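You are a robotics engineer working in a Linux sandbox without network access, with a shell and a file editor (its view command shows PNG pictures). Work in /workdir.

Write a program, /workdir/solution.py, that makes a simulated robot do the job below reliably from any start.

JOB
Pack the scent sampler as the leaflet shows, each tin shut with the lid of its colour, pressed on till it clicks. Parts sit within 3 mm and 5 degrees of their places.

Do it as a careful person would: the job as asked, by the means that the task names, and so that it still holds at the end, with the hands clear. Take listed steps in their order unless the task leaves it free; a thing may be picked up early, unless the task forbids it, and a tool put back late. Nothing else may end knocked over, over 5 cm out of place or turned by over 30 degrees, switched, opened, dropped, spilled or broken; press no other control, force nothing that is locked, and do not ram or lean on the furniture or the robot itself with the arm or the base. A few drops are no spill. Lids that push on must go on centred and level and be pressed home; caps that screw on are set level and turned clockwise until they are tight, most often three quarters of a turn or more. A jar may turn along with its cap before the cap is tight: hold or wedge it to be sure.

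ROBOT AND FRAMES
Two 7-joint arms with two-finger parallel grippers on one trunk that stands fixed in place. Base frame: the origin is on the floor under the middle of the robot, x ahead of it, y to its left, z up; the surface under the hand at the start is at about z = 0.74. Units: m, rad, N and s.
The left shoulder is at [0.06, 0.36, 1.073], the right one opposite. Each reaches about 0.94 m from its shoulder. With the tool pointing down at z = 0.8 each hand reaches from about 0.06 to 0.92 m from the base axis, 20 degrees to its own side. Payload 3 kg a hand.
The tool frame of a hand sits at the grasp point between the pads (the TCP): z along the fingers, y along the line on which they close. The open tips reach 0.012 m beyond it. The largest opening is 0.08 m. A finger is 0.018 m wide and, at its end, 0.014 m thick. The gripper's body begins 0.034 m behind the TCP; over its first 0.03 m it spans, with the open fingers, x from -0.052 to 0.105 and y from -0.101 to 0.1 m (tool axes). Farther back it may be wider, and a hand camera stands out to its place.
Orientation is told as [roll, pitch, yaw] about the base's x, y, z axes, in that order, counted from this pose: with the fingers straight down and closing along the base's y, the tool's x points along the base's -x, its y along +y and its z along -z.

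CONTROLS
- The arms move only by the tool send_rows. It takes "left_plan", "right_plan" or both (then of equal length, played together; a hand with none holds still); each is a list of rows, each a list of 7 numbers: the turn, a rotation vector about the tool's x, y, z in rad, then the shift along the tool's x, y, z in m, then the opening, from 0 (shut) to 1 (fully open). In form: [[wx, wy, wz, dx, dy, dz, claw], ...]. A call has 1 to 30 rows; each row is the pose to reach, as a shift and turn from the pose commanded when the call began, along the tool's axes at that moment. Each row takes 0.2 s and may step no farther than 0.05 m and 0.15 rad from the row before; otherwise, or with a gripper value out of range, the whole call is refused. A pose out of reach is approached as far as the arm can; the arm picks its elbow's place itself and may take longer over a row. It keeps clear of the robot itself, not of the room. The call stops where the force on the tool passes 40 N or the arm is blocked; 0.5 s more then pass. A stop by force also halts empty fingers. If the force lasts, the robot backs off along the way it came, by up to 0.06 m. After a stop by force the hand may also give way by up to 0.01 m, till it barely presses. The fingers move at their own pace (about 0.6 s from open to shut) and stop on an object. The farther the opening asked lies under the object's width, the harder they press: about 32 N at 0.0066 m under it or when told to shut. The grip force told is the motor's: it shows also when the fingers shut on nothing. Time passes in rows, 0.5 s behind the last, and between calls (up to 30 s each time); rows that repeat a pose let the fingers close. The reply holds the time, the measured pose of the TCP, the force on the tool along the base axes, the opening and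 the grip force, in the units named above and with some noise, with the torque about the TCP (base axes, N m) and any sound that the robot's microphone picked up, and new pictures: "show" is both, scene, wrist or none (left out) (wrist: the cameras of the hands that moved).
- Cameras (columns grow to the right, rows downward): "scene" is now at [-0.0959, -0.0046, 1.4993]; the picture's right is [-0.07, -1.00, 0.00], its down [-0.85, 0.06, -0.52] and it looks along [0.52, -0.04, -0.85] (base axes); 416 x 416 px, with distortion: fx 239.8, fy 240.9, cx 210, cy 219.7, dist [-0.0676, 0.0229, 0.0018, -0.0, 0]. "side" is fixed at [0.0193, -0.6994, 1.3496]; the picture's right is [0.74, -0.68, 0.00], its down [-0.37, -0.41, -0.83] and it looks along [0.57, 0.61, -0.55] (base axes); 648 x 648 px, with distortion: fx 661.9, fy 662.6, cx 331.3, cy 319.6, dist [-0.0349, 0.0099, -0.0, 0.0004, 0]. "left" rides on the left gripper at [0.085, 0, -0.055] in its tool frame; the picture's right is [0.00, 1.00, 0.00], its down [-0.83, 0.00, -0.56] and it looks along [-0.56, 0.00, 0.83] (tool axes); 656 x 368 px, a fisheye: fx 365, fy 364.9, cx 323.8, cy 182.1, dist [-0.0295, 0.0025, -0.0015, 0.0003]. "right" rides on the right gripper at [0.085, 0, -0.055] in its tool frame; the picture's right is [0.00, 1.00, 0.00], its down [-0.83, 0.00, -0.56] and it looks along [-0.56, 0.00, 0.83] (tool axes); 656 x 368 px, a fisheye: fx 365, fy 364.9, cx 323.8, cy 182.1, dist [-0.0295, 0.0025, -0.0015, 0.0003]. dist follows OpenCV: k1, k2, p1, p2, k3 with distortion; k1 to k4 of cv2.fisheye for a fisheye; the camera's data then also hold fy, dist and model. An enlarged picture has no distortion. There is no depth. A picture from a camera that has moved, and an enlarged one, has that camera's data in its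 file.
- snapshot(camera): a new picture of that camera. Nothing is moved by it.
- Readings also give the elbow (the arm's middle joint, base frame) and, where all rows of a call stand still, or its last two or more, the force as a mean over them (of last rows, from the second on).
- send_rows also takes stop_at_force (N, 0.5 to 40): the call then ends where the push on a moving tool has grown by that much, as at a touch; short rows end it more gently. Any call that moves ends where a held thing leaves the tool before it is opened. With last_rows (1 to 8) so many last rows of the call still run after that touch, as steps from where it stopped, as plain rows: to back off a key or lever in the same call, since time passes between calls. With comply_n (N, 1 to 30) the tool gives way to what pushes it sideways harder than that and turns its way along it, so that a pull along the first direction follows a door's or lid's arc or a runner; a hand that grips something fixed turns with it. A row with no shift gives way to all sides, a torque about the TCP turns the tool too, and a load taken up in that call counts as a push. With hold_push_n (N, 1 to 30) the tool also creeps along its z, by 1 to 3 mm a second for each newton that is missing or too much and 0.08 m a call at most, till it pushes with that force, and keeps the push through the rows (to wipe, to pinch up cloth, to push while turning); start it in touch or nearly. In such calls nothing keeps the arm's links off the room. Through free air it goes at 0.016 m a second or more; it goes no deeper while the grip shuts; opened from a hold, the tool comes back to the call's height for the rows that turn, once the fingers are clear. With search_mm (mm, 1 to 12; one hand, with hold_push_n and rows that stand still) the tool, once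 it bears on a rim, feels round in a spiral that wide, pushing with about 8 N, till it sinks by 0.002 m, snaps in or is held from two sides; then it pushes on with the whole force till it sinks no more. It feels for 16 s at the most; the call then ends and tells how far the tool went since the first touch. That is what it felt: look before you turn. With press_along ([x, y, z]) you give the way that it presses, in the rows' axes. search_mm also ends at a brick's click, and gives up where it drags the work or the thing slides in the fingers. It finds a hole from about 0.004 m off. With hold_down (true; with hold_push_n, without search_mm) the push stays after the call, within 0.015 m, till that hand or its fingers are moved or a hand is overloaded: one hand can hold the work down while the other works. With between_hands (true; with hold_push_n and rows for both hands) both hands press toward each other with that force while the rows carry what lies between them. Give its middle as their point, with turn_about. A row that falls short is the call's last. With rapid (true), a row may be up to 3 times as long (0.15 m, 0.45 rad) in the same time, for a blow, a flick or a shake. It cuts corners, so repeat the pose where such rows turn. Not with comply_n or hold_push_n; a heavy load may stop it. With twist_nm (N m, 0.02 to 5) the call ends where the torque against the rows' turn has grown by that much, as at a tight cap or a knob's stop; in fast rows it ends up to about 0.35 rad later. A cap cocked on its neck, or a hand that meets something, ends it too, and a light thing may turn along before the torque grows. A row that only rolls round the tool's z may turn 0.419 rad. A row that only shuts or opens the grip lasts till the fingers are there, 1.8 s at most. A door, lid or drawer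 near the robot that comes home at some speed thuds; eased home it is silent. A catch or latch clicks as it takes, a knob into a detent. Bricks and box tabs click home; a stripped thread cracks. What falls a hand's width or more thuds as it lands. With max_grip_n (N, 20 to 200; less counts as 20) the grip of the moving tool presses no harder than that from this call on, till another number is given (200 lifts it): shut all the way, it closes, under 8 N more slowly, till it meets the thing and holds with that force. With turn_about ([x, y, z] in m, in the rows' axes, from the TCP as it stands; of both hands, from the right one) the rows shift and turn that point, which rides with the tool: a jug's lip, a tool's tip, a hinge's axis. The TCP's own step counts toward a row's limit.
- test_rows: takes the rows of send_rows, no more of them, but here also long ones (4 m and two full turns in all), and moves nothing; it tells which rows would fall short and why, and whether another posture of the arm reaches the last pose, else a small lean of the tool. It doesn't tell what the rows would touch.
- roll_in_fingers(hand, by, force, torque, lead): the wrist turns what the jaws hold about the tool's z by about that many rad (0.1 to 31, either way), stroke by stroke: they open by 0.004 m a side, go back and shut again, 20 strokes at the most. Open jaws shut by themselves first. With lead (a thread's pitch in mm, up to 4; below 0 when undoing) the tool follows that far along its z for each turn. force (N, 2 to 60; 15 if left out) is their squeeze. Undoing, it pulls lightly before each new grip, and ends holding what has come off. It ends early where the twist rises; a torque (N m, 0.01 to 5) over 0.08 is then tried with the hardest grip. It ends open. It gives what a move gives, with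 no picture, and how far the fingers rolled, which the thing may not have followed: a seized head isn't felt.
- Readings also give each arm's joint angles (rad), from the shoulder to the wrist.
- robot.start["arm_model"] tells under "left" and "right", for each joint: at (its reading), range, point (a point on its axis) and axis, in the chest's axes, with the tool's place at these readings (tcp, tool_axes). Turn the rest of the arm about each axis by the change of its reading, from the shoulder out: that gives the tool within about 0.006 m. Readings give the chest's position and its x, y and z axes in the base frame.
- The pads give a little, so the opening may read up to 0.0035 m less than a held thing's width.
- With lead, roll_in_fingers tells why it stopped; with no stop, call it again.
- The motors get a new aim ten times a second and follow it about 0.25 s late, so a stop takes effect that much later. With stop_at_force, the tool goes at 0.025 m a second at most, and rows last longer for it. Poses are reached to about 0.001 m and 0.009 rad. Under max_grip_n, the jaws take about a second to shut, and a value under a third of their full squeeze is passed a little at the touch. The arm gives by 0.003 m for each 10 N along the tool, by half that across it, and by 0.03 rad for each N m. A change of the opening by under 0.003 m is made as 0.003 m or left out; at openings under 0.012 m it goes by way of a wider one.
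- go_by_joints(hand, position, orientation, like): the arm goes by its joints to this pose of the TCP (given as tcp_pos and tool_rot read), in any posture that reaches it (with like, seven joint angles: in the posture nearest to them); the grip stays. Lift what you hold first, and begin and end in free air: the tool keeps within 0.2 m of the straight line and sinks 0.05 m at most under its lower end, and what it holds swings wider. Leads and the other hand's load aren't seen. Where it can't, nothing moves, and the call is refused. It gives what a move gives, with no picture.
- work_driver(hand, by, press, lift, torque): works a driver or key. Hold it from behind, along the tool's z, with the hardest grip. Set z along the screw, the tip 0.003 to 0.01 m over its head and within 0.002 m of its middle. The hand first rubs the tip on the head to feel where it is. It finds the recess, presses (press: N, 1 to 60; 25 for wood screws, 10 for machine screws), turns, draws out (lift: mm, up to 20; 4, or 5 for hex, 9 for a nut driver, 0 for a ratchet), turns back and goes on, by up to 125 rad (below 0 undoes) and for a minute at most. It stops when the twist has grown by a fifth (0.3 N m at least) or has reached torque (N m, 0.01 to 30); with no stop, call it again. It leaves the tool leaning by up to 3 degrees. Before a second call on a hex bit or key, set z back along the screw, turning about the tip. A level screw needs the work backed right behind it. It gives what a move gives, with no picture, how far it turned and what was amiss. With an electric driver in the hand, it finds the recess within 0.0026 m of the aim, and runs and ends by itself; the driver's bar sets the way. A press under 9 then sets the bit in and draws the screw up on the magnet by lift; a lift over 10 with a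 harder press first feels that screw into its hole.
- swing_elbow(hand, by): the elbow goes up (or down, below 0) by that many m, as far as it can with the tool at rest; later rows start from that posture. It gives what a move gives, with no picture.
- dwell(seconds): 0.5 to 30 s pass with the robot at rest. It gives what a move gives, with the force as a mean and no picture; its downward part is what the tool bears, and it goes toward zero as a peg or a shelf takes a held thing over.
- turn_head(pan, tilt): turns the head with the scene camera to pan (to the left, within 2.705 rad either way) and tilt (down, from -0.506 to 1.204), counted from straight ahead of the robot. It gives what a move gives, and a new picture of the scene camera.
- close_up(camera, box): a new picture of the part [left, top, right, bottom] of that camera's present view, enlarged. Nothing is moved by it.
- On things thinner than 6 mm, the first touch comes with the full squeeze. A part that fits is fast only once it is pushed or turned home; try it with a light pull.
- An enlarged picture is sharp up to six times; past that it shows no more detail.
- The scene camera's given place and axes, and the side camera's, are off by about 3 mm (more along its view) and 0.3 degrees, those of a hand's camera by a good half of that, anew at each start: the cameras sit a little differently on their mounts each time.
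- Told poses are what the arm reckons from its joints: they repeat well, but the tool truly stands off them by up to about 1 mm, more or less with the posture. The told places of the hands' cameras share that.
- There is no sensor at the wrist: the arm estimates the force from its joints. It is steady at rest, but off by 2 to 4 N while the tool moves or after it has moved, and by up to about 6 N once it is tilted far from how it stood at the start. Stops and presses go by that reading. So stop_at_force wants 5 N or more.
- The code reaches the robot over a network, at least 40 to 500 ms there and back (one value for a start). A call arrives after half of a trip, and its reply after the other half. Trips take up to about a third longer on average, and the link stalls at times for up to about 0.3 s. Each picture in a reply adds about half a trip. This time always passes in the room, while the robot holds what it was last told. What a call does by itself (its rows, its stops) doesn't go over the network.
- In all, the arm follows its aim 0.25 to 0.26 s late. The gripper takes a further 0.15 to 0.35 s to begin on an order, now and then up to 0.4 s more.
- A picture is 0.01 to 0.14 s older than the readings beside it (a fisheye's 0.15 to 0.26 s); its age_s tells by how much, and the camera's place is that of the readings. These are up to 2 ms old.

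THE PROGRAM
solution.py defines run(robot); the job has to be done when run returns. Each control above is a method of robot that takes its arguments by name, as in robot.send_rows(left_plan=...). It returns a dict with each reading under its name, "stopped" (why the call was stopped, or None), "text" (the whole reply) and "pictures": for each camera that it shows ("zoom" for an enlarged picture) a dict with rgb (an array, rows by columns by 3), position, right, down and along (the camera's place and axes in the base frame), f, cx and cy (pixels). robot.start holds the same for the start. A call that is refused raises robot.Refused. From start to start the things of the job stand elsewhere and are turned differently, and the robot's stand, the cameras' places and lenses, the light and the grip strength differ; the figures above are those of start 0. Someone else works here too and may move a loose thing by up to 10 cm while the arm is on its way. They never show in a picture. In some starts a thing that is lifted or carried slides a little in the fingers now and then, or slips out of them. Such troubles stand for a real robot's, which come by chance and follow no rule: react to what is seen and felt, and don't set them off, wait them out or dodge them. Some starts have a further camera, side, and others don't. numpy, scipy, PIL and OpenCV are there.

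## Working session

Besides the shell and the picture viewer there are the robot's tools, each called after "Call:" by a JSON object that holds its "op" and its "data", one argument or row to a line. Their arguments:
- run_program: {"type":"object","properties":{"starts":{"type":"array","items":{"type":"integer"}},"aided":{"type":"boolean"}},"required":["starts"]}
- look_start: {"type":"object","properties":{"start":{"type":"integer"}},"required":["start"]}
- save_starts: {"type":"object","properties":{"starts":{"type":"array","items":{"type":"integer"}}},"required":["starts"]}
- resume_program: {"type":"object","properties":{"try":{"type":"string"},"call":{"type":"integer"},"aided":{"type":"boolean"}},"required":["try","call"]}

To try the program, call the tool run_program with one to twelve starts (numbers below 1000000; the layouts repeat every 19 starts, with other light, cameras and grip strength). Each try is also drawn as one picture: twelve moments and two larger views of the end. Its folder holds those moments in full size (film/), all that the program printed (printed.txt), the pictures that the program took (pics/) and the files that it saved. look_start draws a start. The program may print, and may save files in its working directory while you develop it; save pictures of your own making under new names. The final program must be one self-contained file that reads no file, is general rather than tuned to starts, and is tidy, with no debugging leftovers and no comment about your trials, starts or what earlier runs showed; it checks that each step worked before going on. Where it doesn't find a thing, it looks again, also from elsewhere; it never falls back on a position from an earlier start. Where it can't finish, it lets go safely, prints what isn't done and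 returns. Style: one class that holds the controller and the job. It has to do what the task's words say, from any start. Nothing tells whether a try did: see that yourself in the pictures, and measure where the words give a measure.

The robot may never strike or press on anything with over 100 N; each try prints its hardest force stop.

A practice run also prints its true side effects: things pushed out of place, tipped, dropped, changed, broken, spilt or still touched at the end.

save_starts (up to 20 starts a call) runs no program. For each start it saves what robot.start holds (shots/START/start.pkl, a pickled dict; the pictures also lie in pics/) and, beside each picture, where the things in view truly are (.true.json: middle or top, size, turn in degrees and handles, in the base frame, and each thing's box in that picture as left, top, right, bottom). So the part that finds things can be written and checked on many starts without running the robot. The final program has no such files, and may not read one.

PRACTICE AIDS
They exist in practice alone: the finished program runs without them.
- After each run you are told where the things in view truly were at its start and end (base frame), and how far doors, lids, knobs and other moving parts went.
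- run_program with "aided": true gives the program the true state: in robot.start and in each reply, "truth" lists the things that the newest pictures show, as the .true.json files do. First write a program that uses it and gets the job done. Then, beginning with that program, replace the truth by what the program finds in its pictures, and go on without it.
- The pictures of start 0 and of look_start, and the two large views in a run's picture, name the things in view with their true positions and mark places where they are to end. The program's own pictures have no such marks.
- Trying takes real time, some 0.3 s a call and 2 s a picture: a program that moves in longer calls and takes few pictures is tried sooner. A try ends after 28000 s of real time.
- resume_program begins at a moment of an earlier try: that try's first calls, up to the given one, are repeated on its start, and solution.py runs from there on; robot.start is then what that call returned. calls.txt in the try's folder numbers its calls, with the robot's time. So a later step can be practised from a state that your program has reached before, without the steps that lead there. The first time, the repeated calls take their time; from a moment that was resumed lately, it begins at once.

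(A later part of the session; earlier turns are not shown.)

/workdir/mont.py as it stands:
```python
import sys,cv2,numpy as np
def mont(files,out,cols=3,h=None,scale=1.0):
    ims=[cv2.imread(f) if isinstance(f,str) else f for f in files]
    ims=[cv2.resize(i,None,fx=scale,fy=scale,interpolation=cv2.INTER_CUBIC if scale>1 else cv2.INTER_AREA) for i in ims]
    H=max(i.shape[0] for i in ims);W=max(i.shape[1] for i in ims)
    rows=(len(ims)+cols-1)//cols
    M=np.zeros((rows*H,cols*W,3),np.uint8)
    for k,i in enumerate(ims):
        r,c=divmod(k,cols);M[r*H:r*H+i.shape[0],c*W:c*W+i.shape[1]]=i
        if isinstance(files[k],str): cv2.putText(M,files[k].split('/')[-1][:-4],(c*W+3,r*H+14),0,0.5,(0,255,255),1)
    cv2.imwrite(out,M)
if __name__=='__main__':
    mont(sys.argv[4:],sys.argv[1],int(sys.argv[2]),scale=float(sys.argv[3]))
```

```bash
cd /workdir && cat src/p6_job.py src/log.py build.py
```

```text
    # ------------------------------------------------------------------ keeping track

    def place_of(self, name):
        return self.apply(self.poses[name], self.shapes[name].centre[None])[0]

    def outline_of(self, name):
        return self.apply(self.poses[name], self.shapes[name].corners)

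    def update(self, name, pose):
        """Notes a thing's pose; what is packed on it goes along, and so does a shut lid's tin."""
        if name in self.poses:
            change = pose @ np.linalg.inv(self.poses[name])
            for other in self.packed:
                if PLAN[other][0] == name:
                    self.update(other, change @ self.poses[other])
        for tin in self.riders(name)[1:]:
            self.poses[tin] = self.shifted(self.poses[tin], (pose - self.poses[tin])[:3, 3] * [1, 1, 0])
        if not self.shapes[name].period and self.tilt(pose) > 0.12:
            across = self.unit(np.cross(UP, pose[:3, 2]) + [0, 1e-6, 0])
            pose = pose.copy()
            pose[:3, 0], pose[:3, 1] = np.cross(across, pose[:3, 2]), across
            self.labelled.discard(name)
        self.poses[name] = pose

    def may_overlap(self, name):
        """The things that may seem to share a thing's room: it fits on them, or they on it."""
        if name in ("case", "cover"):
            return [name, "case", "cover", *self.packed]
        others = [name, "stand", "case", "cover", *self.lost]
        if name.endswith("divider"):
            return others + [other for other in self.packed if other.endswith("divider")]
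        return others + [name.replace("lid", "tin"), name.replace("tin", "lid")] * (
            name.replace("lid", "tin") in self.packed)

    def is_taken(self, name, pose):
        """Whether a sighting of a thing at `pose` is really one of another known thing."""
        shape = self.shapes[name]
        if name.endswith("divider"):
            return any(abs(other[:3, 0] @ pose[:3, 0]) > 0.95 and np.abs(
                self.apply(np.linalg.inv(other) @ pose, shape.centre[None])[0] - shape.centre
            ).dot([10, 100, 30]) < 1.2 for other in (
                self.poses[key] for key in self.poses if key.endswith("divider") and key != name))
        inner = shape.centre + (shape.skin - shape.centre) * 0.6
        return self.clearance(pose[None], inner, self.may_overlap(name), -np.inf)[0] < -1.5 * MM

    def settled(self, name, pose, slack=7 * MM):
        """A pose set level on what the thing stands on if it is within `slack` of that."""
        heights = np.array([TABLE_TOP, BOARD_TOP, self.shapes[name].floor])
        if name in PLAN and PLAN[name][0] in self.poses:
            goal = self.goal(name)[:3, 3]
            if np.linalg.norm(goal[:2] - pose[:2, 3]) < 0.008:
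                heights = goal[2:]
        height = heights[np.argmin(np.abs(heights - pose[2, 3]))]
        if self.tilt(pose) > 12 * slack or abs(height - pose[2, 3]) > slack:
            return pose
        return self.frame((*pose[:2, 3], height), UP * self.yaw(pose))

    def seek(self, name, pictures, middle, span, ways=("upright", "leaning")):
        """The best sighting of a thing within `span` of `middle`, trying the ways in turn."""
        shape, best = self.shapes[name], Record(score=0.0)
        for way in ways:
            if best.score < shape.sure + 0.12:
                for sighting in self.sightings(name, pictures, middle, span, way):
                    sighting.score -= 0.06 * (way != "upright")
                    if sighting.score > best.score and not self.is_taken(name, sighting.pose):
                        best, sighting.pose = sighting, self.settled(name, sighting.pose)
        return best

    def refit(self, name, pose, pictures, doubt, *wider, axes=np.eye(3)):
        """Fits a thing near the pose expected, or within a `wider` doubt if that fits far better."""
        shape, screens = self.shapes[name], self.screens(name)

        def rated(start, spread, window, handicap):
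            fit = self.fit(shape, start, pictures, spread, screens, window, axes)
            fit.score = fit.edges * min(1, 0.7 + fit.paint) - handicap
            return fit

        best, to_base = rated(pose, doubt, 2 * MM, 0.0), np.kron(np.eye(2), axes)
        for spread in wider:
            if best.score < shape.good:
                steps = self.random.normal(size=(1000, 6)) * spread @ to_base.T
                cloud = self.nudged(pose, steps[:, :3], steps[:, 3:], shape.centre)
                starts = [pose, *self.search(shape, cloud, pictures, np.abs(to_base) @ spread / 4, 3)]
                if shape.slides:
                    starts.append(self.slid(shape, best.pose, pictures))
                fits = [rated(start, spread, 2 * MM, 0.06 * (name in PLAN)) for start in starts]
                best = max([best] + [fit for fit in fits if fit.count > 0.8 * best.count],
                           key=lambda fit: fit.score)
        return best

    def follow(self, name, pictures, sure=None):
        """Measures a resting thing near its known pose. Returns whether it is there.

        Whether it leans or stands proud is judged only from pictures from different places.
        """
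        shape, pose = self.shapes[name], self.settled(name, self.poses[name])
        spin, swing = 0.02 if shape.period else 1e-6, min(0.15, 0.005 / shape.radius)
        doubts = [[2 * MM, 2 * MM, 0.6 * MM, 0.002, 0.002, spin],
                  [7 * MM, 7 * MM, 0.6 * MM, 0.002, 0.002, 3 * spin]]
        if name in PLAN and np.ptp([picture.position for picture in pictures], axis=0).max() > 0.02:
            doubts = doubts[:2 * int(self.tilt(pose) < 0.01)]
            doubts.append([5 * MM, 5 * MM, 5 * MM, swing, swing, 3 * spin])
        sighting = self.refit(name, pose, pictures, *np.array(doubts))
        found = sighting.score > (sure or shape.sure)
        if found:
            self.update(name, self.settled(name, sighting.pose, 3 * MM))
        return found

    def review(self, picture):
        """Looks whether the loose things in a picture are still where they were."""
        for name in [name for name in self.poses if name not in (*self.packed, *self.lost, "stand")]:
            shape, pose, screens = self.shapes[name], self.poses[name], self.screens(name)
            showing = self.showing(shape, pose[None], picture)[0].sum()
            if len(self.visible_edges(shape, pose, picture, screens)) < 0.7 * showing:
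                continue
            there = self.fit(shape, pose, [picture], [3 * MM] * 3 + [0.01] * 3, screens, 3 * MM)
            there.score = there.edges * min(1, 0.6 + there.paint)
            if there.score < 0.7 * shape.sure:
                sighting = self.seek(name, [picture], self.place_of(name)[:2], 0.13, ["upright"])
                if sighting.score > shape.sure + 0.05:
                    self.labelled.discard(name)
                    self.update(name, sighting.pose)
                elif there.score < 0.4 * shape.sure:
                    self.lost.add(name)

    def survey(self, names):
        """Looks over the whole table, from more places if need be, till the things are found."""
        pictures, self.lost = [], set(names)
        for rounds in SURVEY_VIEWS:
            for hand, side in zip(HANDS, (1, -1)):
                for x, y, z, ahead in rounds:
                    self.travel(hand, self.viewing([x, side * y - 0.06, z],
                                                   [ahead, side * y - 0.06, BOARD_TOP]), WIDEST_GAP)
                    pictures.append(self.glance(hand))
            for name in [name for name in names if name in self.lost]:
                middle, span = ((0.85, -0.1), (0.25, 0.35)) if name == "leaflet" else WORKING_AREA
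                ways = ["upright", "leaning", "fallen"][:1 if name not in PLAN else 2 + (len(pictures) > 4)]
                sighting = self.seek(name, pictures[-4:], middle, span, ways)
                if sighting.score > self.shapes[name].sure:
                    self.update(name, sighting.pose)
                    self.lost.discard(name)
            if not self.lost:
                return
        raise Trouble("not found: " + ", ".join(sorted(self.lost)))

    def look_at(self, point, distance, earlier=(), hands=HANDS, subject=()):
        hand, tool = self.vantage(point, distance, earlier, hands, subject)
        self.travel(hand, tool, WIDEST_GAP)
        return hand

    def locate(self, name):
        """Measures a thing from close by and from two sides; if it has gone, looks round for it.

        What is near its place is measured against the case.
        """
        for _ in range(3):
            if name not in self.lost:
                pictures, inside = [], name in PLAN and self.misfit(name)[0] < 0.03
                for _ in range(2):
                    hand = self.look_at(self.place_of(name), 0.15 + self.shapes[name].radius,
                                        [picture.position for picture in pictures], subject=[name])
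                    if not pictures:
                        self.review(self.glance(hand))
                    pictures.append(self.zoom(hand, self.outline_of(name), 150 if inside else 45))
                if not (inside and self.follow_case(pictures[:1])
                        and all([self.register(picture) for picture in pictures])):
                    self.reconcile(name, pictures)
                if self.follow(name, pictures):
                    return pictures
            self.look_round(name)
        raise Trouble(f"the {name} cannot be made out")

    def look_round(self, name):
        """Finds a thing that was moved or dropped near where it was last known."""
        middle, pictures = self.place_of(name) * [1, 1, 0] + UP * (BOARD_TOP + 0.02), []
        self.labelled.discard(name)
        self.packed.discard(name)
        del self.poses[name]
        for _ in range(3):
            hand = self.look_at(middle, 0.3, [picture.position for picture in pictures])
            pictures.append(self.zoom(hand, middle + 0.15 * np.array([[1, 1, 0], [-1, -1, 0], [1, -1, 0], [-1, 1, 0]])))
            self.review(pictures[-1])
            if len(pictures) > 1:
                ways = ["upright"] + ["leaning", "fallen"] * (name in PLAN)
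                sighting = self.seek(name, pictures, middle[:2], 0.14, ways)
                if sighting.score > self.shapes[name].sure:
                    self.lost.discard(name)
                    return self.update(name, sighting.pose)
        return self.survey([name])

    def label_votes(self, name, picture):
        """For every third degree round a tin, whether its label (+) or its paint (-) shows."""
        pose, angles = self.poses[name], np.radians(np.arange(0, 360, 3))
        outs = np.column_stack([np.cos(angles), np.sin(angles), 0 * angles])
        points = pose[:3, 3] + (outs * 24.1 + np.array([5, 29, 12, 14, 20, 22])[:, None, None] * UP) * MM
        columns, rows, inside = self.pixels(picture, points)
        tints = picture.tone[rows, columns] - picture.tone[rows, columns].mean(-1, keepdims=True)
        columns, rows, _ = self.pixels(picture, pose[:3, 3] + (outs * 9 + 33 * UP) * MM)
        wax = np.median(picture.tone[rows, columns], 0)
        paint = tints[:2].mean(0)
        contrast = wax - wax.mean() - paint
        share = np.median(((tints[2:] - paint) * contrast).sum(-1), 0) / ((contrast ** 2).sum(-1) + 0.01)
        shown = inside.all(0) & ((outs * self.unit(picture.position - points[3])).sum(1) > 0.17)
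        shown &= ~self.hidden(picture.position, points[0], picture.screens + self.screens(name))
        return np.clip(4 * (share - 0.42), -1, 1) * shown

    def read_label(self, name, pictures):
        """Turns a tin's frame to its label, looking from more sides till the label is seen."""
        window = np.where(np.abs(self.wrap(np.arange(0, 360, 3), 360)) <= LABEL_HALF_ANGLE, 1.0, 0.0)
        for _ in range(4):
            votes = sum(self.label_votes(name, picture) for picture in pictures)
            scores = np.array([np.roll(window, k) @ votes for k in range(len(votes))])
            likely = np.exp(1j * np.radians(3 * np.flatnonzero(scores > scores.max() - 1.5)))
            if abs(likely.mean()) > 0.997 and scores.max() > 3:
                self.labelled.add(name)
                self.poses[name] = self.frame(self.poses[name][:3, 3],
                                              UP * (np.angle(likely.mean()) + np.pi / 2))
                return
            hand = self.look_at(self.place_of(name), 0.18, [p.position for p in pictures], subject=[name])
            pictures.append(self.zoom(hand, self.outline_of(name)))
            if not self.follow(name, pictures[-1:]):
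                raise Trouble(f"the {name} has moved")

    def calibrate(self, hand):
        """Finds how a hand's camera sits on its mount from where it sees the open fingers."""
        for attempt in range(4):
            if attempt or self.gap(hand) < 0.07:
                self.travel(hand, self.shifted(self.parks[hand], [0.05 * attempt, 0, 0]), WIDEST_GAP)
            picture, tool, pads = self.glance(hand), self.tool(hand), self.pads_shape(self.gap(hand))
            picture.screens = []
            best = max((self.fit(pads, pose, [picture], [4 * MM] * 3 + [0.002] * 3, window=MM)
                        for pose in self.search(pads, tool[None], [picture], [3 * MM] * 3 + [0] * 3)),
                       key=lambda sighting: sighting.edges, default=Record(edges=0))
            if best.edges > 0.7:
                self.camera_errors[hand] = np.linalg.inv(best.pose) @ tool
                return
        raise Trouble(f"the {hand} camera does not show the fingers")

    # ------------------------------------------------------------------ handling

    def travel(self, hand, target, gap=None, settle=True):
        """Takes a hand up, across and down to `target`, with the other one out of the way."""
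        if self.working not in (hand, None):
            other, self.working = self.working, None
            self.travel(other, self.parks[other], settle=False)
        self.working = hand
        points = [self.hand_points(max(self.gap(hand), gap or 0))[::4], self.hand.body_skin]
        carried = self.riders(self.held) if self.held else []
        points += [self.apply(self.in_hand(name), self.shapes[name].skin) for name in carried]
        way = self.crossing(hand, target, np.vstack(points), carried, 0.008 if carried else 0.02)
        if way[-1][2, 3] - target[2, 3] > MM and not carried:
            way.append(target)
        self.carry(hand, *way[int(way[0][2, 3] - self.aims[hand][2, 3] < MM):], gap=gap, rests=int(settle))

    def in_hand(self, name):
        return np.linalg.inv(self.grasp) @ np.linalg.inv(self.poses[self.held]) @ self.poses[name]

    def carry(self, hand, *poses, touch=None, **options):
        """Moves a hand and what it holds. With `touch` (N), returns whether it met something."""
        if touch:
            options.update(stop_at_force=touch, pace=options.get("pace", 5 * MM))
< truncated lines 263-344 >
...def follow_case(self, pictures):
        """Measures the case in pictures from one place. Returns whether it is there."""
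        return self.follow("case", pictures, 0.4)

    def register(self, picture, reach=2 * MM):
        """Corrects the camera's place in a picture, by about `reach`, from where the case shows.

        Returns whether the case showed well enough for that.
        """
        known = self.poses["case"]
        sighting = self.refit("case", known, [picture], [reach, reach, MM, 0.002, 0.002, 0.004],
                              np.array([2 * reach, 2 * reach, MM, 0.002, 0.002, 0.004]))
        good = sighting.score > 0.4 and sighting.count > 60
        if good:
            self.displace(picture, known @ np.linalg.inv(sighting.pose))
        return good

    def reconcile(self, name, pictures):
        """Shifts pictures, no farther than an arm's place may be off, to agree on a thing."""
        pose = self.settled(name, self.poses[name])
        doubt = [4 * MM, 4 * MM, 0.3 * MM, 0.002, 0.002, 0.02]
        places = np.array([self.refit(name, pose, [picture], doubt).pose[:3, 3] for picture in pictures])
        for picture, step in zip(pictures, places.mean(0) - places):
            picture.position = picture.position + step / max(1, np.linalg.norm(step) / (1.4 * MM))

    def find_case_again(self, hand):
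        """Finds the case from higher up, with a thing still in hand."""
        self.carry(hand, self.shifted(self.aims[hand], UP * max(0.02, 0.93 - self.aims[hand][2, 3])), rests=1)
        pictures = [self.glance(hand), self.zoom(hand, self.outline_of("case"))]
        sighting = self.seek("case", pictures, self.place_of("case")[:2], 0.13, ["upright"])
        if sighting.score < self.shapes["case"].sure - 0.05:
            raise Trouble("the case is not where it was")
        self.update("case", sighting.pose)

    def set_down(self, hand, tool):
        """Lowers the held thing till it rests, near `tool`. Returns how far short it stopped."""
        hover = self.shifted(tool, UP * self.shapes[self.held].hover)
        if self.aims[hand][2, 3] < hover[2, 3] or not self.carry(
                hand, self.shifted(tool, UP * (self.aims[hand][2, 3] - tool[2, 3] - 0.01)), hover, touch=8, rests=1):
            aim = self.nudged(self.aims[hand], (tool - self.tool(hand))[:3, 3],
                              self.turn_between(self.tool(hand), tool), np.zeros(3))
            self.carry(hand, self.shifted(aim, UP * (self.aims[hand][2, 3] - aim[2, 3] - 2 * MM)),
                       self.shifted(aim, -2.5 * MM * UP), touch=6, pace=3 * MM)
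        return self.tool(hand)[2, 3] - tool[2, 3]

    def release(self, hand, room):
        """Opens the fingers and draws them up."""
        self.held = None
        self.move(hand, gap=self.opening(self.width, room))
        self.carry(hand, self.shifted(self.aims[hand], UP * 0.045), pace=0.015)

    def transfer(self, name):
        """Moves a thing to its place, or a step nearer."""
        move = self.route(name)
        end = move.drop @ np.linalg.inv(move.pick) @ self.poses[name]
        seat = np.linalg.inv(self.poses[PLAN[name][0]]) @ end
        hand, way = move.hand, self.grip(name, move)
        self.carry(hand, self.shifted(self.aims[hand], way * 0.012), pace=0.008)
        if not move.final:
            self.travel(hand, self.shifted(end @ self.grasp, UP * 0.04))
            self.weigh_up(hand, [self.zoom(hand, self.outline_of(name))])
            self.set_down(hand, end @ self.grasp)
            self.release(hand, move.drop_room)
            self.update(name, self.frame(end[:3, 3] * [1, 1, 0] + UP * BOARD_TOP, UP * self.yaw(end)))
            return
        for trial in (0, 0, 1, -1):
            tool = self.shifted(self.align(hand, seat), trial * MM * end[:3, 0] * self.shapes[name].slides)
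            if self.set_down(hand, tool) < self.shapes[name].proud:
                self.release(hand, move.drop_room)
                return
            self.carry(hand, self.shifted(tool, UP * 0.045), pace=0.01)
        raise Trouble(f"the {name} does not go into its place")

    def press(self, name):
        """Presses a lid home with the shut fingers, harder and harder till it clicks."""
        top = self.apply(self.poses[name], np.array([[0, 0, self.shapes[name].height]]))[0]
        turns = self.frame(turn=np.arange(12)[:, None] * np.pi / 6 * UP)
        tools = np.concatenate([self.frame(top) @ turns @ hold.grasp
                                for hold in self.holds((0, 0, 0), 0, LEANS, 12, 9)])
        room = self.clearance(self.shifted(tools, -0.01 * UP), self.hand.body_skin)
        costs = np.array([np.where(room > 0.008, self.awkwardness(hand, tools), np.inf)
                          + (hand != self.working)
                          + 0.3 * np.arccos(np.clip(tools[:, :3, 0] @ self.aims[hand][:3, 0], -1, 1))
                          for hand in HANDS])
        if not np.isfinite(costs).any():
            raise Trouble(f"no hand can press on the {name}")
        which, best = np.unravel_index(np.argmin(costs), costs.shape)
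        hand, tool = HANDS[which], tools[best]
        inward = self.unit((self.shoulders[hand] - top) * [1, 1, 0])
        way = self.unit(PRESS_SLANT * inward - UP)
        self.travel(hand, self.shifted(tool, UP * 0.025), 0.0, settle=False)
        self.clicks = 0
        self.carry(hand, self.shifted(tool, -0.004 * UP), touch=6, pace=3 * MM)
        for force in (18, 26, 30):
            if not self.clicks:
                self.move(hand, rests=8, hold_push_n=force, press_along=(way @ tool[:3, :3]).tolist())
        if not self.clicks:
            self.carry(hand, self.shifted(self.aims[hand], 3 * MM * way), touch=6, pace=MM)
        eased = self.shifted(self.aims[hand], -0.012 * way)
        self.move(hand, eased, pace=3 * MM)
        self.move(hand, self.shifted(eased, UP * 0.06), gap=WIDEST_GAP, rests=1)
        if not self.clicks:
            raise Trouble(f"the {name} did not click")

    def centre_tin(self, lid):
        """Slides a shut tin by its lid to the middle of its cell."""
        picks = [self.options(hand, lid, self.poses[lid]) for hand in HANDS]
        move = self.best_move(lid, picks, picks, [0])
        if not np.isfinite(move.cost):
            raise Trouble(f"no hand can get at the {lid}")
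        way = (self.goal(PLAN[lid][0]) - self.poses[lid])[:3, 3] * [1, 1, 0]
        self.grip(lid, move)
        self.carry(move.hand, self.shifted(self.aims[move.hand], way), touch=8, pace=MM, rests=1)
        self.release(move.hand, move.room)

    def let_go(self):
        """Puts down what is held, on a free spot, and raises the hand."""
        hand, name = self.working, self.held
        if name:
            level = self.frame(turn=UP * self.yaw(self.poses[name]))
            spots = [self.shifted(level, spot[:3, 3]) for spot in self.free_spots(name, [self.place_of(name)])]
            for spot in [self.source] * int(self.tilt(self.source) < 0.05) + spots:
                tool = spot @ self.grasp
                points = np.vstack([self.hand_points(self.width + 0.014), self.hand.body_skin])
                if self.solve(hand, tool[None])[1][0] and self.clearance(tool[None], points, [name])[0] > MM:
                    self.travel(hand, self.shifted(tool, UP * 0.04))
                    self.set_down(hand, tool)
                    break
            self.release(hand, 0.004)
        elif hand:
            self.move(hand, self.shifted(self.aims[hand], UP * max(0.01, 0.88 - self.aims[hand][2, 3])), pace=0.02)

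    # ------------------------------------------------------------------ the job

    def misfit(self, name):
        """How far a thing lies from its place: sideways, in height and in angle."""
        shape = self.shapes[name]
        offset = np.linalg.inv(self.goal(name)) @ self.poses[name]
        turn = self.wrap(self.yaw(offset), shape.period) if shape.period else 0.0
        return np.linalg.norm(offset[:2, 3]), abs(offset[2, 3]), max(abs(turn), self.tilt(offset))

    def is_in_place(self, name):
        sideways, height, angle = self.misfit(name)
        return sideways < self.shapes[name].play and height < 3 * MM and angle < 0.05

    def advance(self, name):
        """Looks at a part and does the next thing it needs. Returns whether it needed nothing."""
        pictures = self.locate(name)
        for other in sorted(self.lost):
            self.look_round(other)
        if name.endswith("lid") and name in self.packed:
            if self.is_in_place(PLAN[name][0]):
                return True
            self.centre_tin(name)
        elif not self.is_in_place(name):
            if name.endswith("tin") and name not in self.labelled and self.tilt(self.poses[name]) < 0.12:
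                self.read_label(name, pictures)
            self.transfer(name)
        elif name.endswith("lid"):
            self.press(name)
            self.packed.add(name)
        else:
            self.packed.add(name)
            return True
        return False

    def install(self, name):
        """Brings one part to its place and makes sure of it, starting afresh after any trouble."""
        for _ in range(14):
            try:
                if self.advance(name):
                    return
            except (Trouble, self.robot.Refused) as trouble:
                print(f"Trying again: {trouble}")
                self.let_go()
        raise Trouble(f"the {name} could not be put in its place")

    def pack(self):
        for hand in HANDS:
            self.calibrate(hand)
        self.survey(["leaflet", "case", *PLAN])
        rack = [self.poses[name] for name in PLAN if name.endswith("divider")]
        self.poses["stand"] = self.frame(np.mean(rack, 0)[:3, 3] * [1, 1, 0] + UP * BOARD_TOP,
                                         UP * self.yaw(rack[0]))
        self.board_outline = ConvexHull(np.vstack(
            [self.outline_of(name) if name in ("stand", "case") else self.place_of(name)[None]
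             for name, pose in self.poses.items() if name != "leaflet" and self.tilt(pose) < 0.03])[:, :2]).equations
        for name in PLAN:
            self.install(name)

    def work(self):
        try:
            self.pack()
        except (Trouble, self.robot.Refused) as trouble:
            print(f"Stopped: {trouble}. Not done: "
                  + ", ".join(name for name in PLAN if name not in self.packed))
        self.let_go()
        self.travel(self.working, self.parks[self.working])


def run(robot):
    Packer(robot).work()


def _hook():
    import functools, pickle, time
    f=open('log.txt','w',buffering=1); depth=[0]; T={}; calls=[0]
    np.set_printoptions(precision=1,suppress=True,linewidth=200)
    def log(*a): print('%3d'%calls[0]+' '*depth[0],*a,file=f)
    NM={'case':'sampler case','cover':'case cover','first short divider':'short divider','second short divider':'short divider','leaflet':'sampler leaflet'}
    def err(P,name,pose):
        ts=T.get(NM.get(name,name)); c=P.apply(pose,P.shapes[name].centre[None])[0]
        s='%s y%.1f t%.1f'%(c*1000,np.degrees(P.yaw(pose)),np.degrees(P.tilt(pose)))
        if ts:
            t=min(ts,key=lambda t:np.linalg.norm(c-t['centre']))
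            s+=' |err %s y%.0f t%d'%((c-t['centre'])*1000,P.wrap(np.degrees(P.yaw(pose))-t['yaw'],np.degrees(P.shapes[name].period or 2*np.pi)),t['tilt'])
        return s
    def wrap(name,before=None,after=None):
        old=getattr(Packer,name)
        @functools.wraps(old)
        def new(P,*a,**k):
            if before: log(name,before(P,*a,**k)); depth[0]+=1
            try: r=old(P,*a,**k)
            except Exception as e:
                if before and not getattr(e,'seen',0): log('!!',name,repr(e)[:200]); e.seen=1
                raise
            finally:
                if before: depth[0]-=1
            if after:
                s=after(P,r,*a,**k)
                if s: log(name,s)
            return r
        setattr(Packer,name,new)
    def called(P,r,control,**k):
        calls[0]+=1; new={}
        for t in r.get('truth') or []: new.setdefault(t['name'],[]).append(t)
        T.update(new)
        if control in('snapshot','close_up'):
            pickle.dump(dict(poses=P.poses,shifts=P.camera_errors,T=T,held=P.held,working=P.working,grasp=P.grasp,packed=P.packed,readings={k:v for k,v in P.readings.items() if k.startswith(('left_','right_'))},pic={k:{a:b for a,b in v.items() if a!='rgb'} for k,v in r['pictures'].items()}),open('st%03d.pkl'%calls[0],'wb'))
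            return
        ex=[l for l in r['text'].split('\n') if not l.startswith(('t:','left','right','chest','head','stopped'))]
        if (r.get('stopped') and 'as was asked' not in r['stopped']) or ex or 'hold_push_n' in k:
            h=P.working; return '%s %s F%s %s'%((r.get('stopped') or '').replace('the force on the tool changed by as much as was asked','F').split('; the commanded')[0][:150],np.array(r[h+'_tcp_pos'])*1000,np.array(r[h+'_ft_force']),ex)
    wrap('call',None,called)
    first=lambda P,*a,**k:a[0] if a else ''
    for n in('install','look_round','survey','calibrate','press','centre_tin','let_go','find_case_again',): wrap(n,first)
    for n in('hand_over','turn_over','bring_case_nearer','inspect'):
        if hasattr(Packer,n): wrap(n,first)
    wrap('calibrate',None,lambda P,r,h:'%s'%(P.camera_errors[h][:3,3]*1000))
    wrap('refit',None,lambda P,r,n,*a,**k:'%s e%.2f p%.2f n%d %s'%(n,r.edges,r.paint,r.count,err(P,n,r.pose)))
    wrap('seek',None,lambda P,r,n,*a,**k:'%s s%.2f %s'%(n,r.score,err(P,n,r.pose) if r.score else ''))
    wrap('read_label',None,lambda P,r,n,*a:'%s %s'%(n in P.labelled,err(P,n,P.poses[n])))
    wrap('route',None,lambda P,r,n:'%s final=%s cost %.1f pick %s lean %.0f yaw %.0f drop %s lean %.0f yaw %.0f room %.1f %.1f'%(r.hand,r.final,r.cost,r.pick[:3,3]*1000,180-np.degrees(P.tilt(r.pick)),np.degrees(P.yaw(r.pick@TOOL_DOWN)),r.drop[:3,3]*1000,180-np.degrees(P.tilt(r.drop)),np.degrees(P.yaw(r.drop@TOOL_DOWN)),r.room*1000,r.drop_room*1000))
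    wrap('set_down',None,lambda P,r,h,t:'short by %.1f off %s turn %s'%(r*1000,(P.tool(h)-t)[:2,3]*1000,np.degrees(P.turn_between(t,P.tool(h)))))
    wrap('grip',None,lambda P,r,n,m:'gap %.1f'%(P.gap(m.hand)*1000))

    wrap('is_in_place',None,lambda P,r,n:'%s %s'%(r,np.array(P.misfit(n))*1000) if P.misfit(n)[0]<0.03 else None)
    def end(P,r):
        pickle.dump(dict(poses=P.poses,packed=P.packed),open('end.pkl','wb')); return 't %.0f cpu %.0f'%(P.readings['t'],time.process_time())
    wrap('work',None,end)
    return log,wrap,T
_log,_wrap,_T=_hook()
import sys,glob
src=''.join(open(f).read() for f in sorted(glob.glob('/workdir/src/p*.py')))
open('/workdir/packer.py','w').write(src)
if len(sys.argv)>1:
    open('/workdir/solution.py','w').write(src+(open('/workdir/src/'+sys.argv[1]+'.py').read().replace("exec(open('/workdir/src/log.py').read())",open('/workdir/src/log.py').read()) if sys.argv[1]!='final' else ''))
```

```bash
cd /workdir && sed -n 258,348p src/p6_job.py; cat dev.py ed.py sm.py; ls; ls runs | tail -30
```

```text
    def carry(self, hand, *poses, touch=None, **options):
        """Moves a hand and what it holds. With `touch` (N), returns whether it met something."""
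        if touch:
            options.update(stop_at_force=touch, pace=options.get("pace", 5 * MM))
        stopped = self.move(hand, *poses, **options)
        if self.held:
            name = self.held
            for other, pose in [(other, self.in_hand(other)) for other in self.riders(name)]:
                self.poses[other] = self.tool(hand) @ pose
            if "left the tool" in (stopped or "") or self.gap(hand) < max(self.width - 6 * MM, MM):
                self.held = None
                self.lost.add(name)
                raise Trouble(f"the {name} slipped out")
        if stopped and not touch:
            raise Trouble(stopped)
        return bool(stopped)

    def opening(self, width, room):
        return min(WIDEST_GAP, width + LEAST_SPARE + 2 * np.clip(room - 1.5 * MM, 2 * MM, 5 * MM))

    def grip(self, name, move):
        """Grips a thing after a last look from just above it. Returns the way to lift it."""
        hand, grasp = move.hand, np.linalg.inv(self.poses[name]) @ move.pick
        way = self.unit(UP - move.pick[:3, 1] * move.pick[2, 1])
        rise = self.outline_of(name)[:, 2].max() + 0.034 - move.pick[2, 3]
        self.travel(hand, self.shifted(move.pick, way * rise), self.opening(move.width, move.room))
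        sighting = self.refit(name, self.poses[name], [self.zoom(hand, self.outline_of(name))],
                              [MM, MM, 0.3 * MM, 0.002, 0.002, 0.005])
        if sighting.score < self.shapes[name].sure - 0.1:
            raise Trouble(f"the {name} is no longer there")
        self.poses[name] = self.settled(name, sighting.pose, 3 * MM)
        tool = self.poses[name] @ grasp
        self.carry(hand, self.shifted(tool, way * (rise - 0.006)), tool, touch=8)
        if np.linalg.norm(self.tool(hand)[:3, 3] - tool[:3, 3]) > 3 * MM:
            raise Trouble(f"the fingers met something beside the {name}")
        self.move(hand, gap=0.0)
        if not max(move.width - 4.5 * MM, MM) < self.gap(hand) < move.width + 3 * MM:
            self.move(hand, gap=self.opening(move.width, move.room))
            raise Trouble(f"the fingers did not close on the {name}")
        miss = np.linalg.inv(tool) @ self.tool(hand)
        self.grasp = grasp @ self.frame(miss[:3, 3] * [1, 0, 1], (0, miss[0, 2], 0))
        self.held, self.width, self.source = name, move.width, self.poses[name]
        return way

    def weigh_up(self, hand, pictures):
        """Measures how the held thing sits in the fingers."""
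        name, tool = self.held, self.tool(hand)
        shape = self.shapes[name]
        swing = min(0.25, 0.01 / shape.radius)
        spin = 0.008 if shape.period else 1e-6
        doubts = np.array([[1.5 * MM, 0.7 * MM, 0.3 * MM, 0.002, 0.003, spin],
                           [6 * MM, MM, 6 * MM, 0.01, swing, spin]])
        if shape.slides:
            doubts[1, 2:] = doubts[0, 2:]
        sighting = self.refit(name, self.poses[name], pictures, *doubts, axes=tool[:3, :3])
        if sighting.score < shape.sure - 0.1:
            raise Trouble(f"the {name} cannot be made out in the fingers")
        sunk = self.poses[name][2, 3] - sighting.pose[2, 3]
        self.poses[name] = self.shifted(sighting.pose, UP * sunk * (abs(sunk) < 2.5 * MM))
        self.grasp = np.linalg.inv(self.poses[name]) @ tool

    def align(self, hand, seat):
        """Brings the held thing over its place, `seat` in the frame of what it goes on.

        Returns the tool pose that puts it there.
        """
        name = self.held
        base = PLAN[name][0]
        for _ in range(5):
            over = self.shifted(self.poses[base] @ seat @ self.grasp, UP * LOOKING_HEIGHT)
            if not self.solve(hand, self.shifted(over, -UP * LOOKING_HEIGHT)[None])[1][0]:
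                break
            self.travel(hand, over)
            pictures = [self.glance(hand), self.zoom(hand, np.vstack(
                [self.outline_of(name), self.apply(self.poses[base] @ seat, self.shapes[name].corners)]))]
            self.weigh_up(hand, pictures[1:])
            if not (self.follow_case(pictures) and (base == "case" or self.follow(base, pictures))):
                self.find_case_again(hand)
                continue
            tool = self.poses[base] @ seat @ self.grasp
            if (np.linalg.norm(tool[:2, 3] - over[:2, 3]) < 5 * MM
                    and np.linalg.norm(self.turn_between(tool, over)) < 0.05):
                return tool
        raise Trouble(f"the {name} cannot be lined up with its place")

    def follow_case(self, pictures):
        """Measures the case in pictures from one place. Returns whether it is there."""
        return self.follow("case", pictures, 0.4)

    def register(self, picture, reach=2 * MM):
import json,cv2,numpy as np,glob
from mont import mont
def load(path):
    path=path[:-4] if path.endswith('.png') else path
    p=json.load(open(path+'.json'))
    for k in('position','right','down','along','dist'):
        if k in p: p[k]=np.array(p[k],float)
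    p['rgb']=cv2.imread(path+'.png')[:,:,::-1].copy()
    return p
def proj(p,X):
    d=np.asarray(X,float)-p['position']; x,y,z=d@p['right'],d@p['down'],d@p['along']
    fy=p.get('fy',p['f'])
    if p.get('model')=='fisheye':
        r=np.hypot(x,y)+1e-12; th=np.arctan2(r,z); k=p['dist']
        td=th*(1+k[0]*th**2+k[1]*th**4+k[2]*th**6+k[3]*th**8)
        a,b=td*x/r,td*y/r
    else:
        a,b=x/z,y/z
        if p.get('model')=='radial':
            k=p['dist'];r2=a*a+b*b;s=1+k[0]*r2+k[1]*r2**2+k[4]*r2**3
            a,b=a*s+2*k[2]*a*b+k[3]*(r2+2*a*a),b*s+k[2]*(r2+2*b*b)+2*k[3]*a*b
    return np.stack([p['cx']+p['f']*a,p['cy']+fy*b],-1)
def ortho(p,O,U,V,ur,vr,res,grid=0.01,gain=1.0):
    us=np.arange(ur[0],ur[1],res);vs=np.arange(vr[0],vr[1],res)
    X=np.array(O)+us[None,:,None]*np.array(U)+vs[:,None,None]*np.array(V)
    m=proj(p,X).astype(np.float32)
    im=cv2.remap(p['rgb'],m[...,0],m[...,1],cv2.INTER_CUBIC)[:,:,::-1].copy()
    if gain!=1: im=(255*(im/255.)**(1/gain)).astype(np.uint8)
    if grid:
        for u in np.arange(np.ceil(ur[0]/grid),ur[1]/grid)*grid:
            x=int(round((u-ur[0])/res));cv2.line(im,(x,0),(x,8),(0,255,255),1);cv2.putText(im,'%d'%round(u*1000),(x-8,20),0,0.35,(0,255,255),1)
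        for v in np.arange(np.ceil(vr[0]/grid),vr[1]/grid)*grid:
            y=int(round((v-vr[0])/res));cv2.line(im,(0,y),(8,y),(0,255,255),1);cv2.putText(im,'%d'%round(v*1000),(10,y+4),0,0.35,(0,255,255),1)
    return im
import pickle
from scipy.spatial.transform import Rotation as Rot
def truth(s):
    T={}
    for f in sorted(glob.glob(f'shots/{s}/pics/*.true.json')):
        for t in json.load(open(f))['things']: T[(t['name'],tuple(t['centre']))]=t
    return list(T.values())
def tpose(t):
    a=np.radians(t['yaw']); M=np.eye(4); M[:3,:3]=Rot.from_rotvec([0,0,a]).as_matrix(); M[:3,3]=t['centre']; M[2,3]-=t['size'][2]/2
    if t['name']=='sampler case': M[:3,3]+=M[:3,1]*0.008
    return M
def mk():
    import packer
    P=packer.Packer.__new__(packer.Packer); P.random=np.random.default_rng(0); P.shapes=P.make_shapes(); return P
def draw(P,pic,items,scale=1,gain=1.3):
    im=(255*(pic.rgb[:,:,::-1]/255.)**(1/gain)).astype(np.uint8); im=cv2.resize(im,None,fx=scale,fy=scale,interpolation=cv2.INTER_CUBIC)
    for it in items:
        sh,pose=it[:2]; ch=P.visible_edges(sh,pose,pic,it[2] if len(it)>2 else [])
        for u,v in P.project(pic,P.apply(pose,sh.points[ch].astype(float))):
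            cv2.circle(im,(int(((u+.5)*scale-.5)*16),int(((v+.5)*scale-.5)*16)),18,(255,255,0),-1,cv2.LINE_AA,4)
    return im
from types import SimpleNamespace as NS
def mk(s=0):
    import packer
    return packer.Packer(NS(start=pickle.load(open(f'shots/{s}/start.pkl','rb'))))
def state(run,call):
    """Packer + picture as they were at a picture call of a logged run"""
    import packer
    s=pickle.load(open(f'runs/{run}/st%03d.pkl'%call,'rb')); P=mk(int(run.split('start')[1])%19)
    P.poses,P.camera_errors,P.held,P.grasp,P.packed,P.T=s['poses'],s['shifts'],s['held'],s['grasp'],s['packed'],s['T']; P.readings={**P.readings,**s['readings']}
    P.camera_errors={h:(e if e.ndim==2 else padcal(run,h)) for h,e in P.camera_errors.items()}
    (cam,meta),=s['pic'].items()
    sts=sorted(glob.glob(f'runs/{run}/st*.pkl')); fs=[f for f in sorted(glob.glob(f'runs/{run}/pics/*.png'),key=lambda f:int(f.split('/')[-1].split('_')[0])) if '/000_' not in f]
    f=fs[sts.index(f'runs/{run}/st%03d.pkl'%call)]; raw=dict(meta,rgb=cv2.imread(f)[:,:,::-1].copy())
    hand=min(('left','right'),key=lambda h:np.linalg.norm(P.tool(h)[:3,3]-raw['position'])); P.working=s.get('working') or hand
    return P,P.taken_by('scene' if raw['position'][2]>1.35 else hand,raw)
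def calls(run): return [int(f.split('st')[-1][:-4]) for f in sorted(glob.glob(f'runs/{run}/st*.pkl'))]
def marks(P,pic,sh,pose,scr=(),scale=1,gain=1.3,im=None):
    """samples coloured by clarity: green good, red bad"""
    if im is None: im=cv2.resize((255*(pic.rgb[:,:,::-1]/255.)**(1/gain)).astype(np.uint8),None,fx=scale,fy=scale,interpolation=cv2.INTER_CUBIC)
    ch=P.visible_edges(sh,pose,pic,scr); c=P.edge_offsets(sh,pose,pic,ch,0.00045)[2]
    for (u,v),k in zip(P.project(pic,P.apply(pose,sh.points[ch].astype(float))),c):
        cv2.circle(im,(int(((u+.5)*scale-.5)*16),int(((v+.5)*scale-.5)*16)),24,(0,int(255*k),int(255*(1-k))),-1,cv2.LINE_AA,4)
    return im

_pc={}
def padcal(run,h):
    if (run,h) not in _pc:
        _pc[run,h]=np.eye(4); o=[k for k in('left','right') if k!=h][0]; had=(run,o) in _pc; _pc.setdefault((run,o),np.eye(4))
        P,pic=state(run,calls(run)[0 if h=='left' else 2]); P.glance=lambda h:pic; P.calibrate(h); _pc[run,h]=P.camera_errors[h]
        if not had: del _pc[run,o]
    return _pc[run,h]
import glob
def rep(a,b,count=1):
    hits=[f for f in glob.glob('/workdir/src/p*.py') if a in open(f).read()]
    assert len(hits)==1,(a,hits); s=open(hits[0]).read(); assert s.count(a)==count,(a,s.count(a)); open(hits[0],'w').write(s.replace(a,b))
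def span(a,b,new):
    """replace from the start of text a up to the start of text b (or end of file if b is None)"""
    hits=[f for f in glob.glob('/workdir/src/p*.py') if a in open(f).read()]
    assert len(hits)==1,(a,hits); s=open(hits[0]).read(); i=s.index(a); j=s.index(b,i+1) if b else len(s); open(hits[0],'w').write(s[:i]+new+s[j:])
def method(name,new):
    """replace a whole method (decorators are kept)"""
    import re
    a='    def %s('%name; hits=[f for f in glob.glob('/workdir/src/p*.py') if a in open(f).read()]
    assert len(hits)==1,(a,hits); s=open(hits[0]).read(); i=s.index(a); m=re.search(r'\n\n(    def |    @|    # ---|\ndef )',s[i:])
    j=i+m.start()+1 if m else len(s); open(hits[0],'w').write(s[:i]+new+(s[j:] if new else s[j+1:]))
"""sm.py run... : compact summary of logs; final errors from truth"""
import sys,re,glob
for pat in sys.argv[1:]:
  for run in sorted(glob.glob('runs/'+pat)):
    out=[]
    for l in open(run+'/log.txt'):
        w=l.split(); c,k=w[0],w[1]
        if k=='install' : out.append('| %s %s'%(c,w[2][:2]+w[-1][0]))
        elif k=='set_down': out.append('%.0f'%float(w[4]))
        elif k=='is_in_place' and w[2]=='False': out.append('NOT'+re.sub(r'\s+',' ',' '.join(w[3:])))
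        elif k=='route' and 'final=False' in l: out.append('stage')
        elif k in('look_round','centre_tin','level_slat','find_case_again','hand_over','turn_over','let_go') or k=='survey' and c!='2': out.append('%s@%s'%(k,c))
        elif k=='!!': out.append('!!%s %s'%(c,' '.join(w[3:])[8:70]))
        elif k=='call' and 'heard' in l: out.append(re.findall(r"heard: ([^']*)",l)[0])
        elif k=='work': out.append(' '.join(w[1:]))
    print(run[5:],' '.join(out))
aided.py
ba.py
build.py
cal.py
dev.py
e1.py
e2.py
e3.py
e4.py
e5.py
e6.py
ed.py
mont.py
packer.py
pics
runs
sh.py
shots
show.py
sm.py
solution.py
src
start0
t1.py
t10.py
t11.py
t12.py
t13.py
t14.py
t15.py
t16.py
t17.py
t18.py
t2.py
t3.py
t4.py
t5.py
t6.py
t7.py
t8.py
t9.py
tr.py
truth19.txt
v
009_start22
009_start23
009_start24
009_start25
009_start26
009_start27
009_start28
010_start21
011_start26
012_start26
013_start26
014_start26
015_start20
015_start21
015_start22
015_start25
016_start20
016_start21
016_start22
016_start25
017_start21
017_start23
017_start24
017_start25
018_start27
018_start28
018_start29
019_start27
019_start28
019_start29
```

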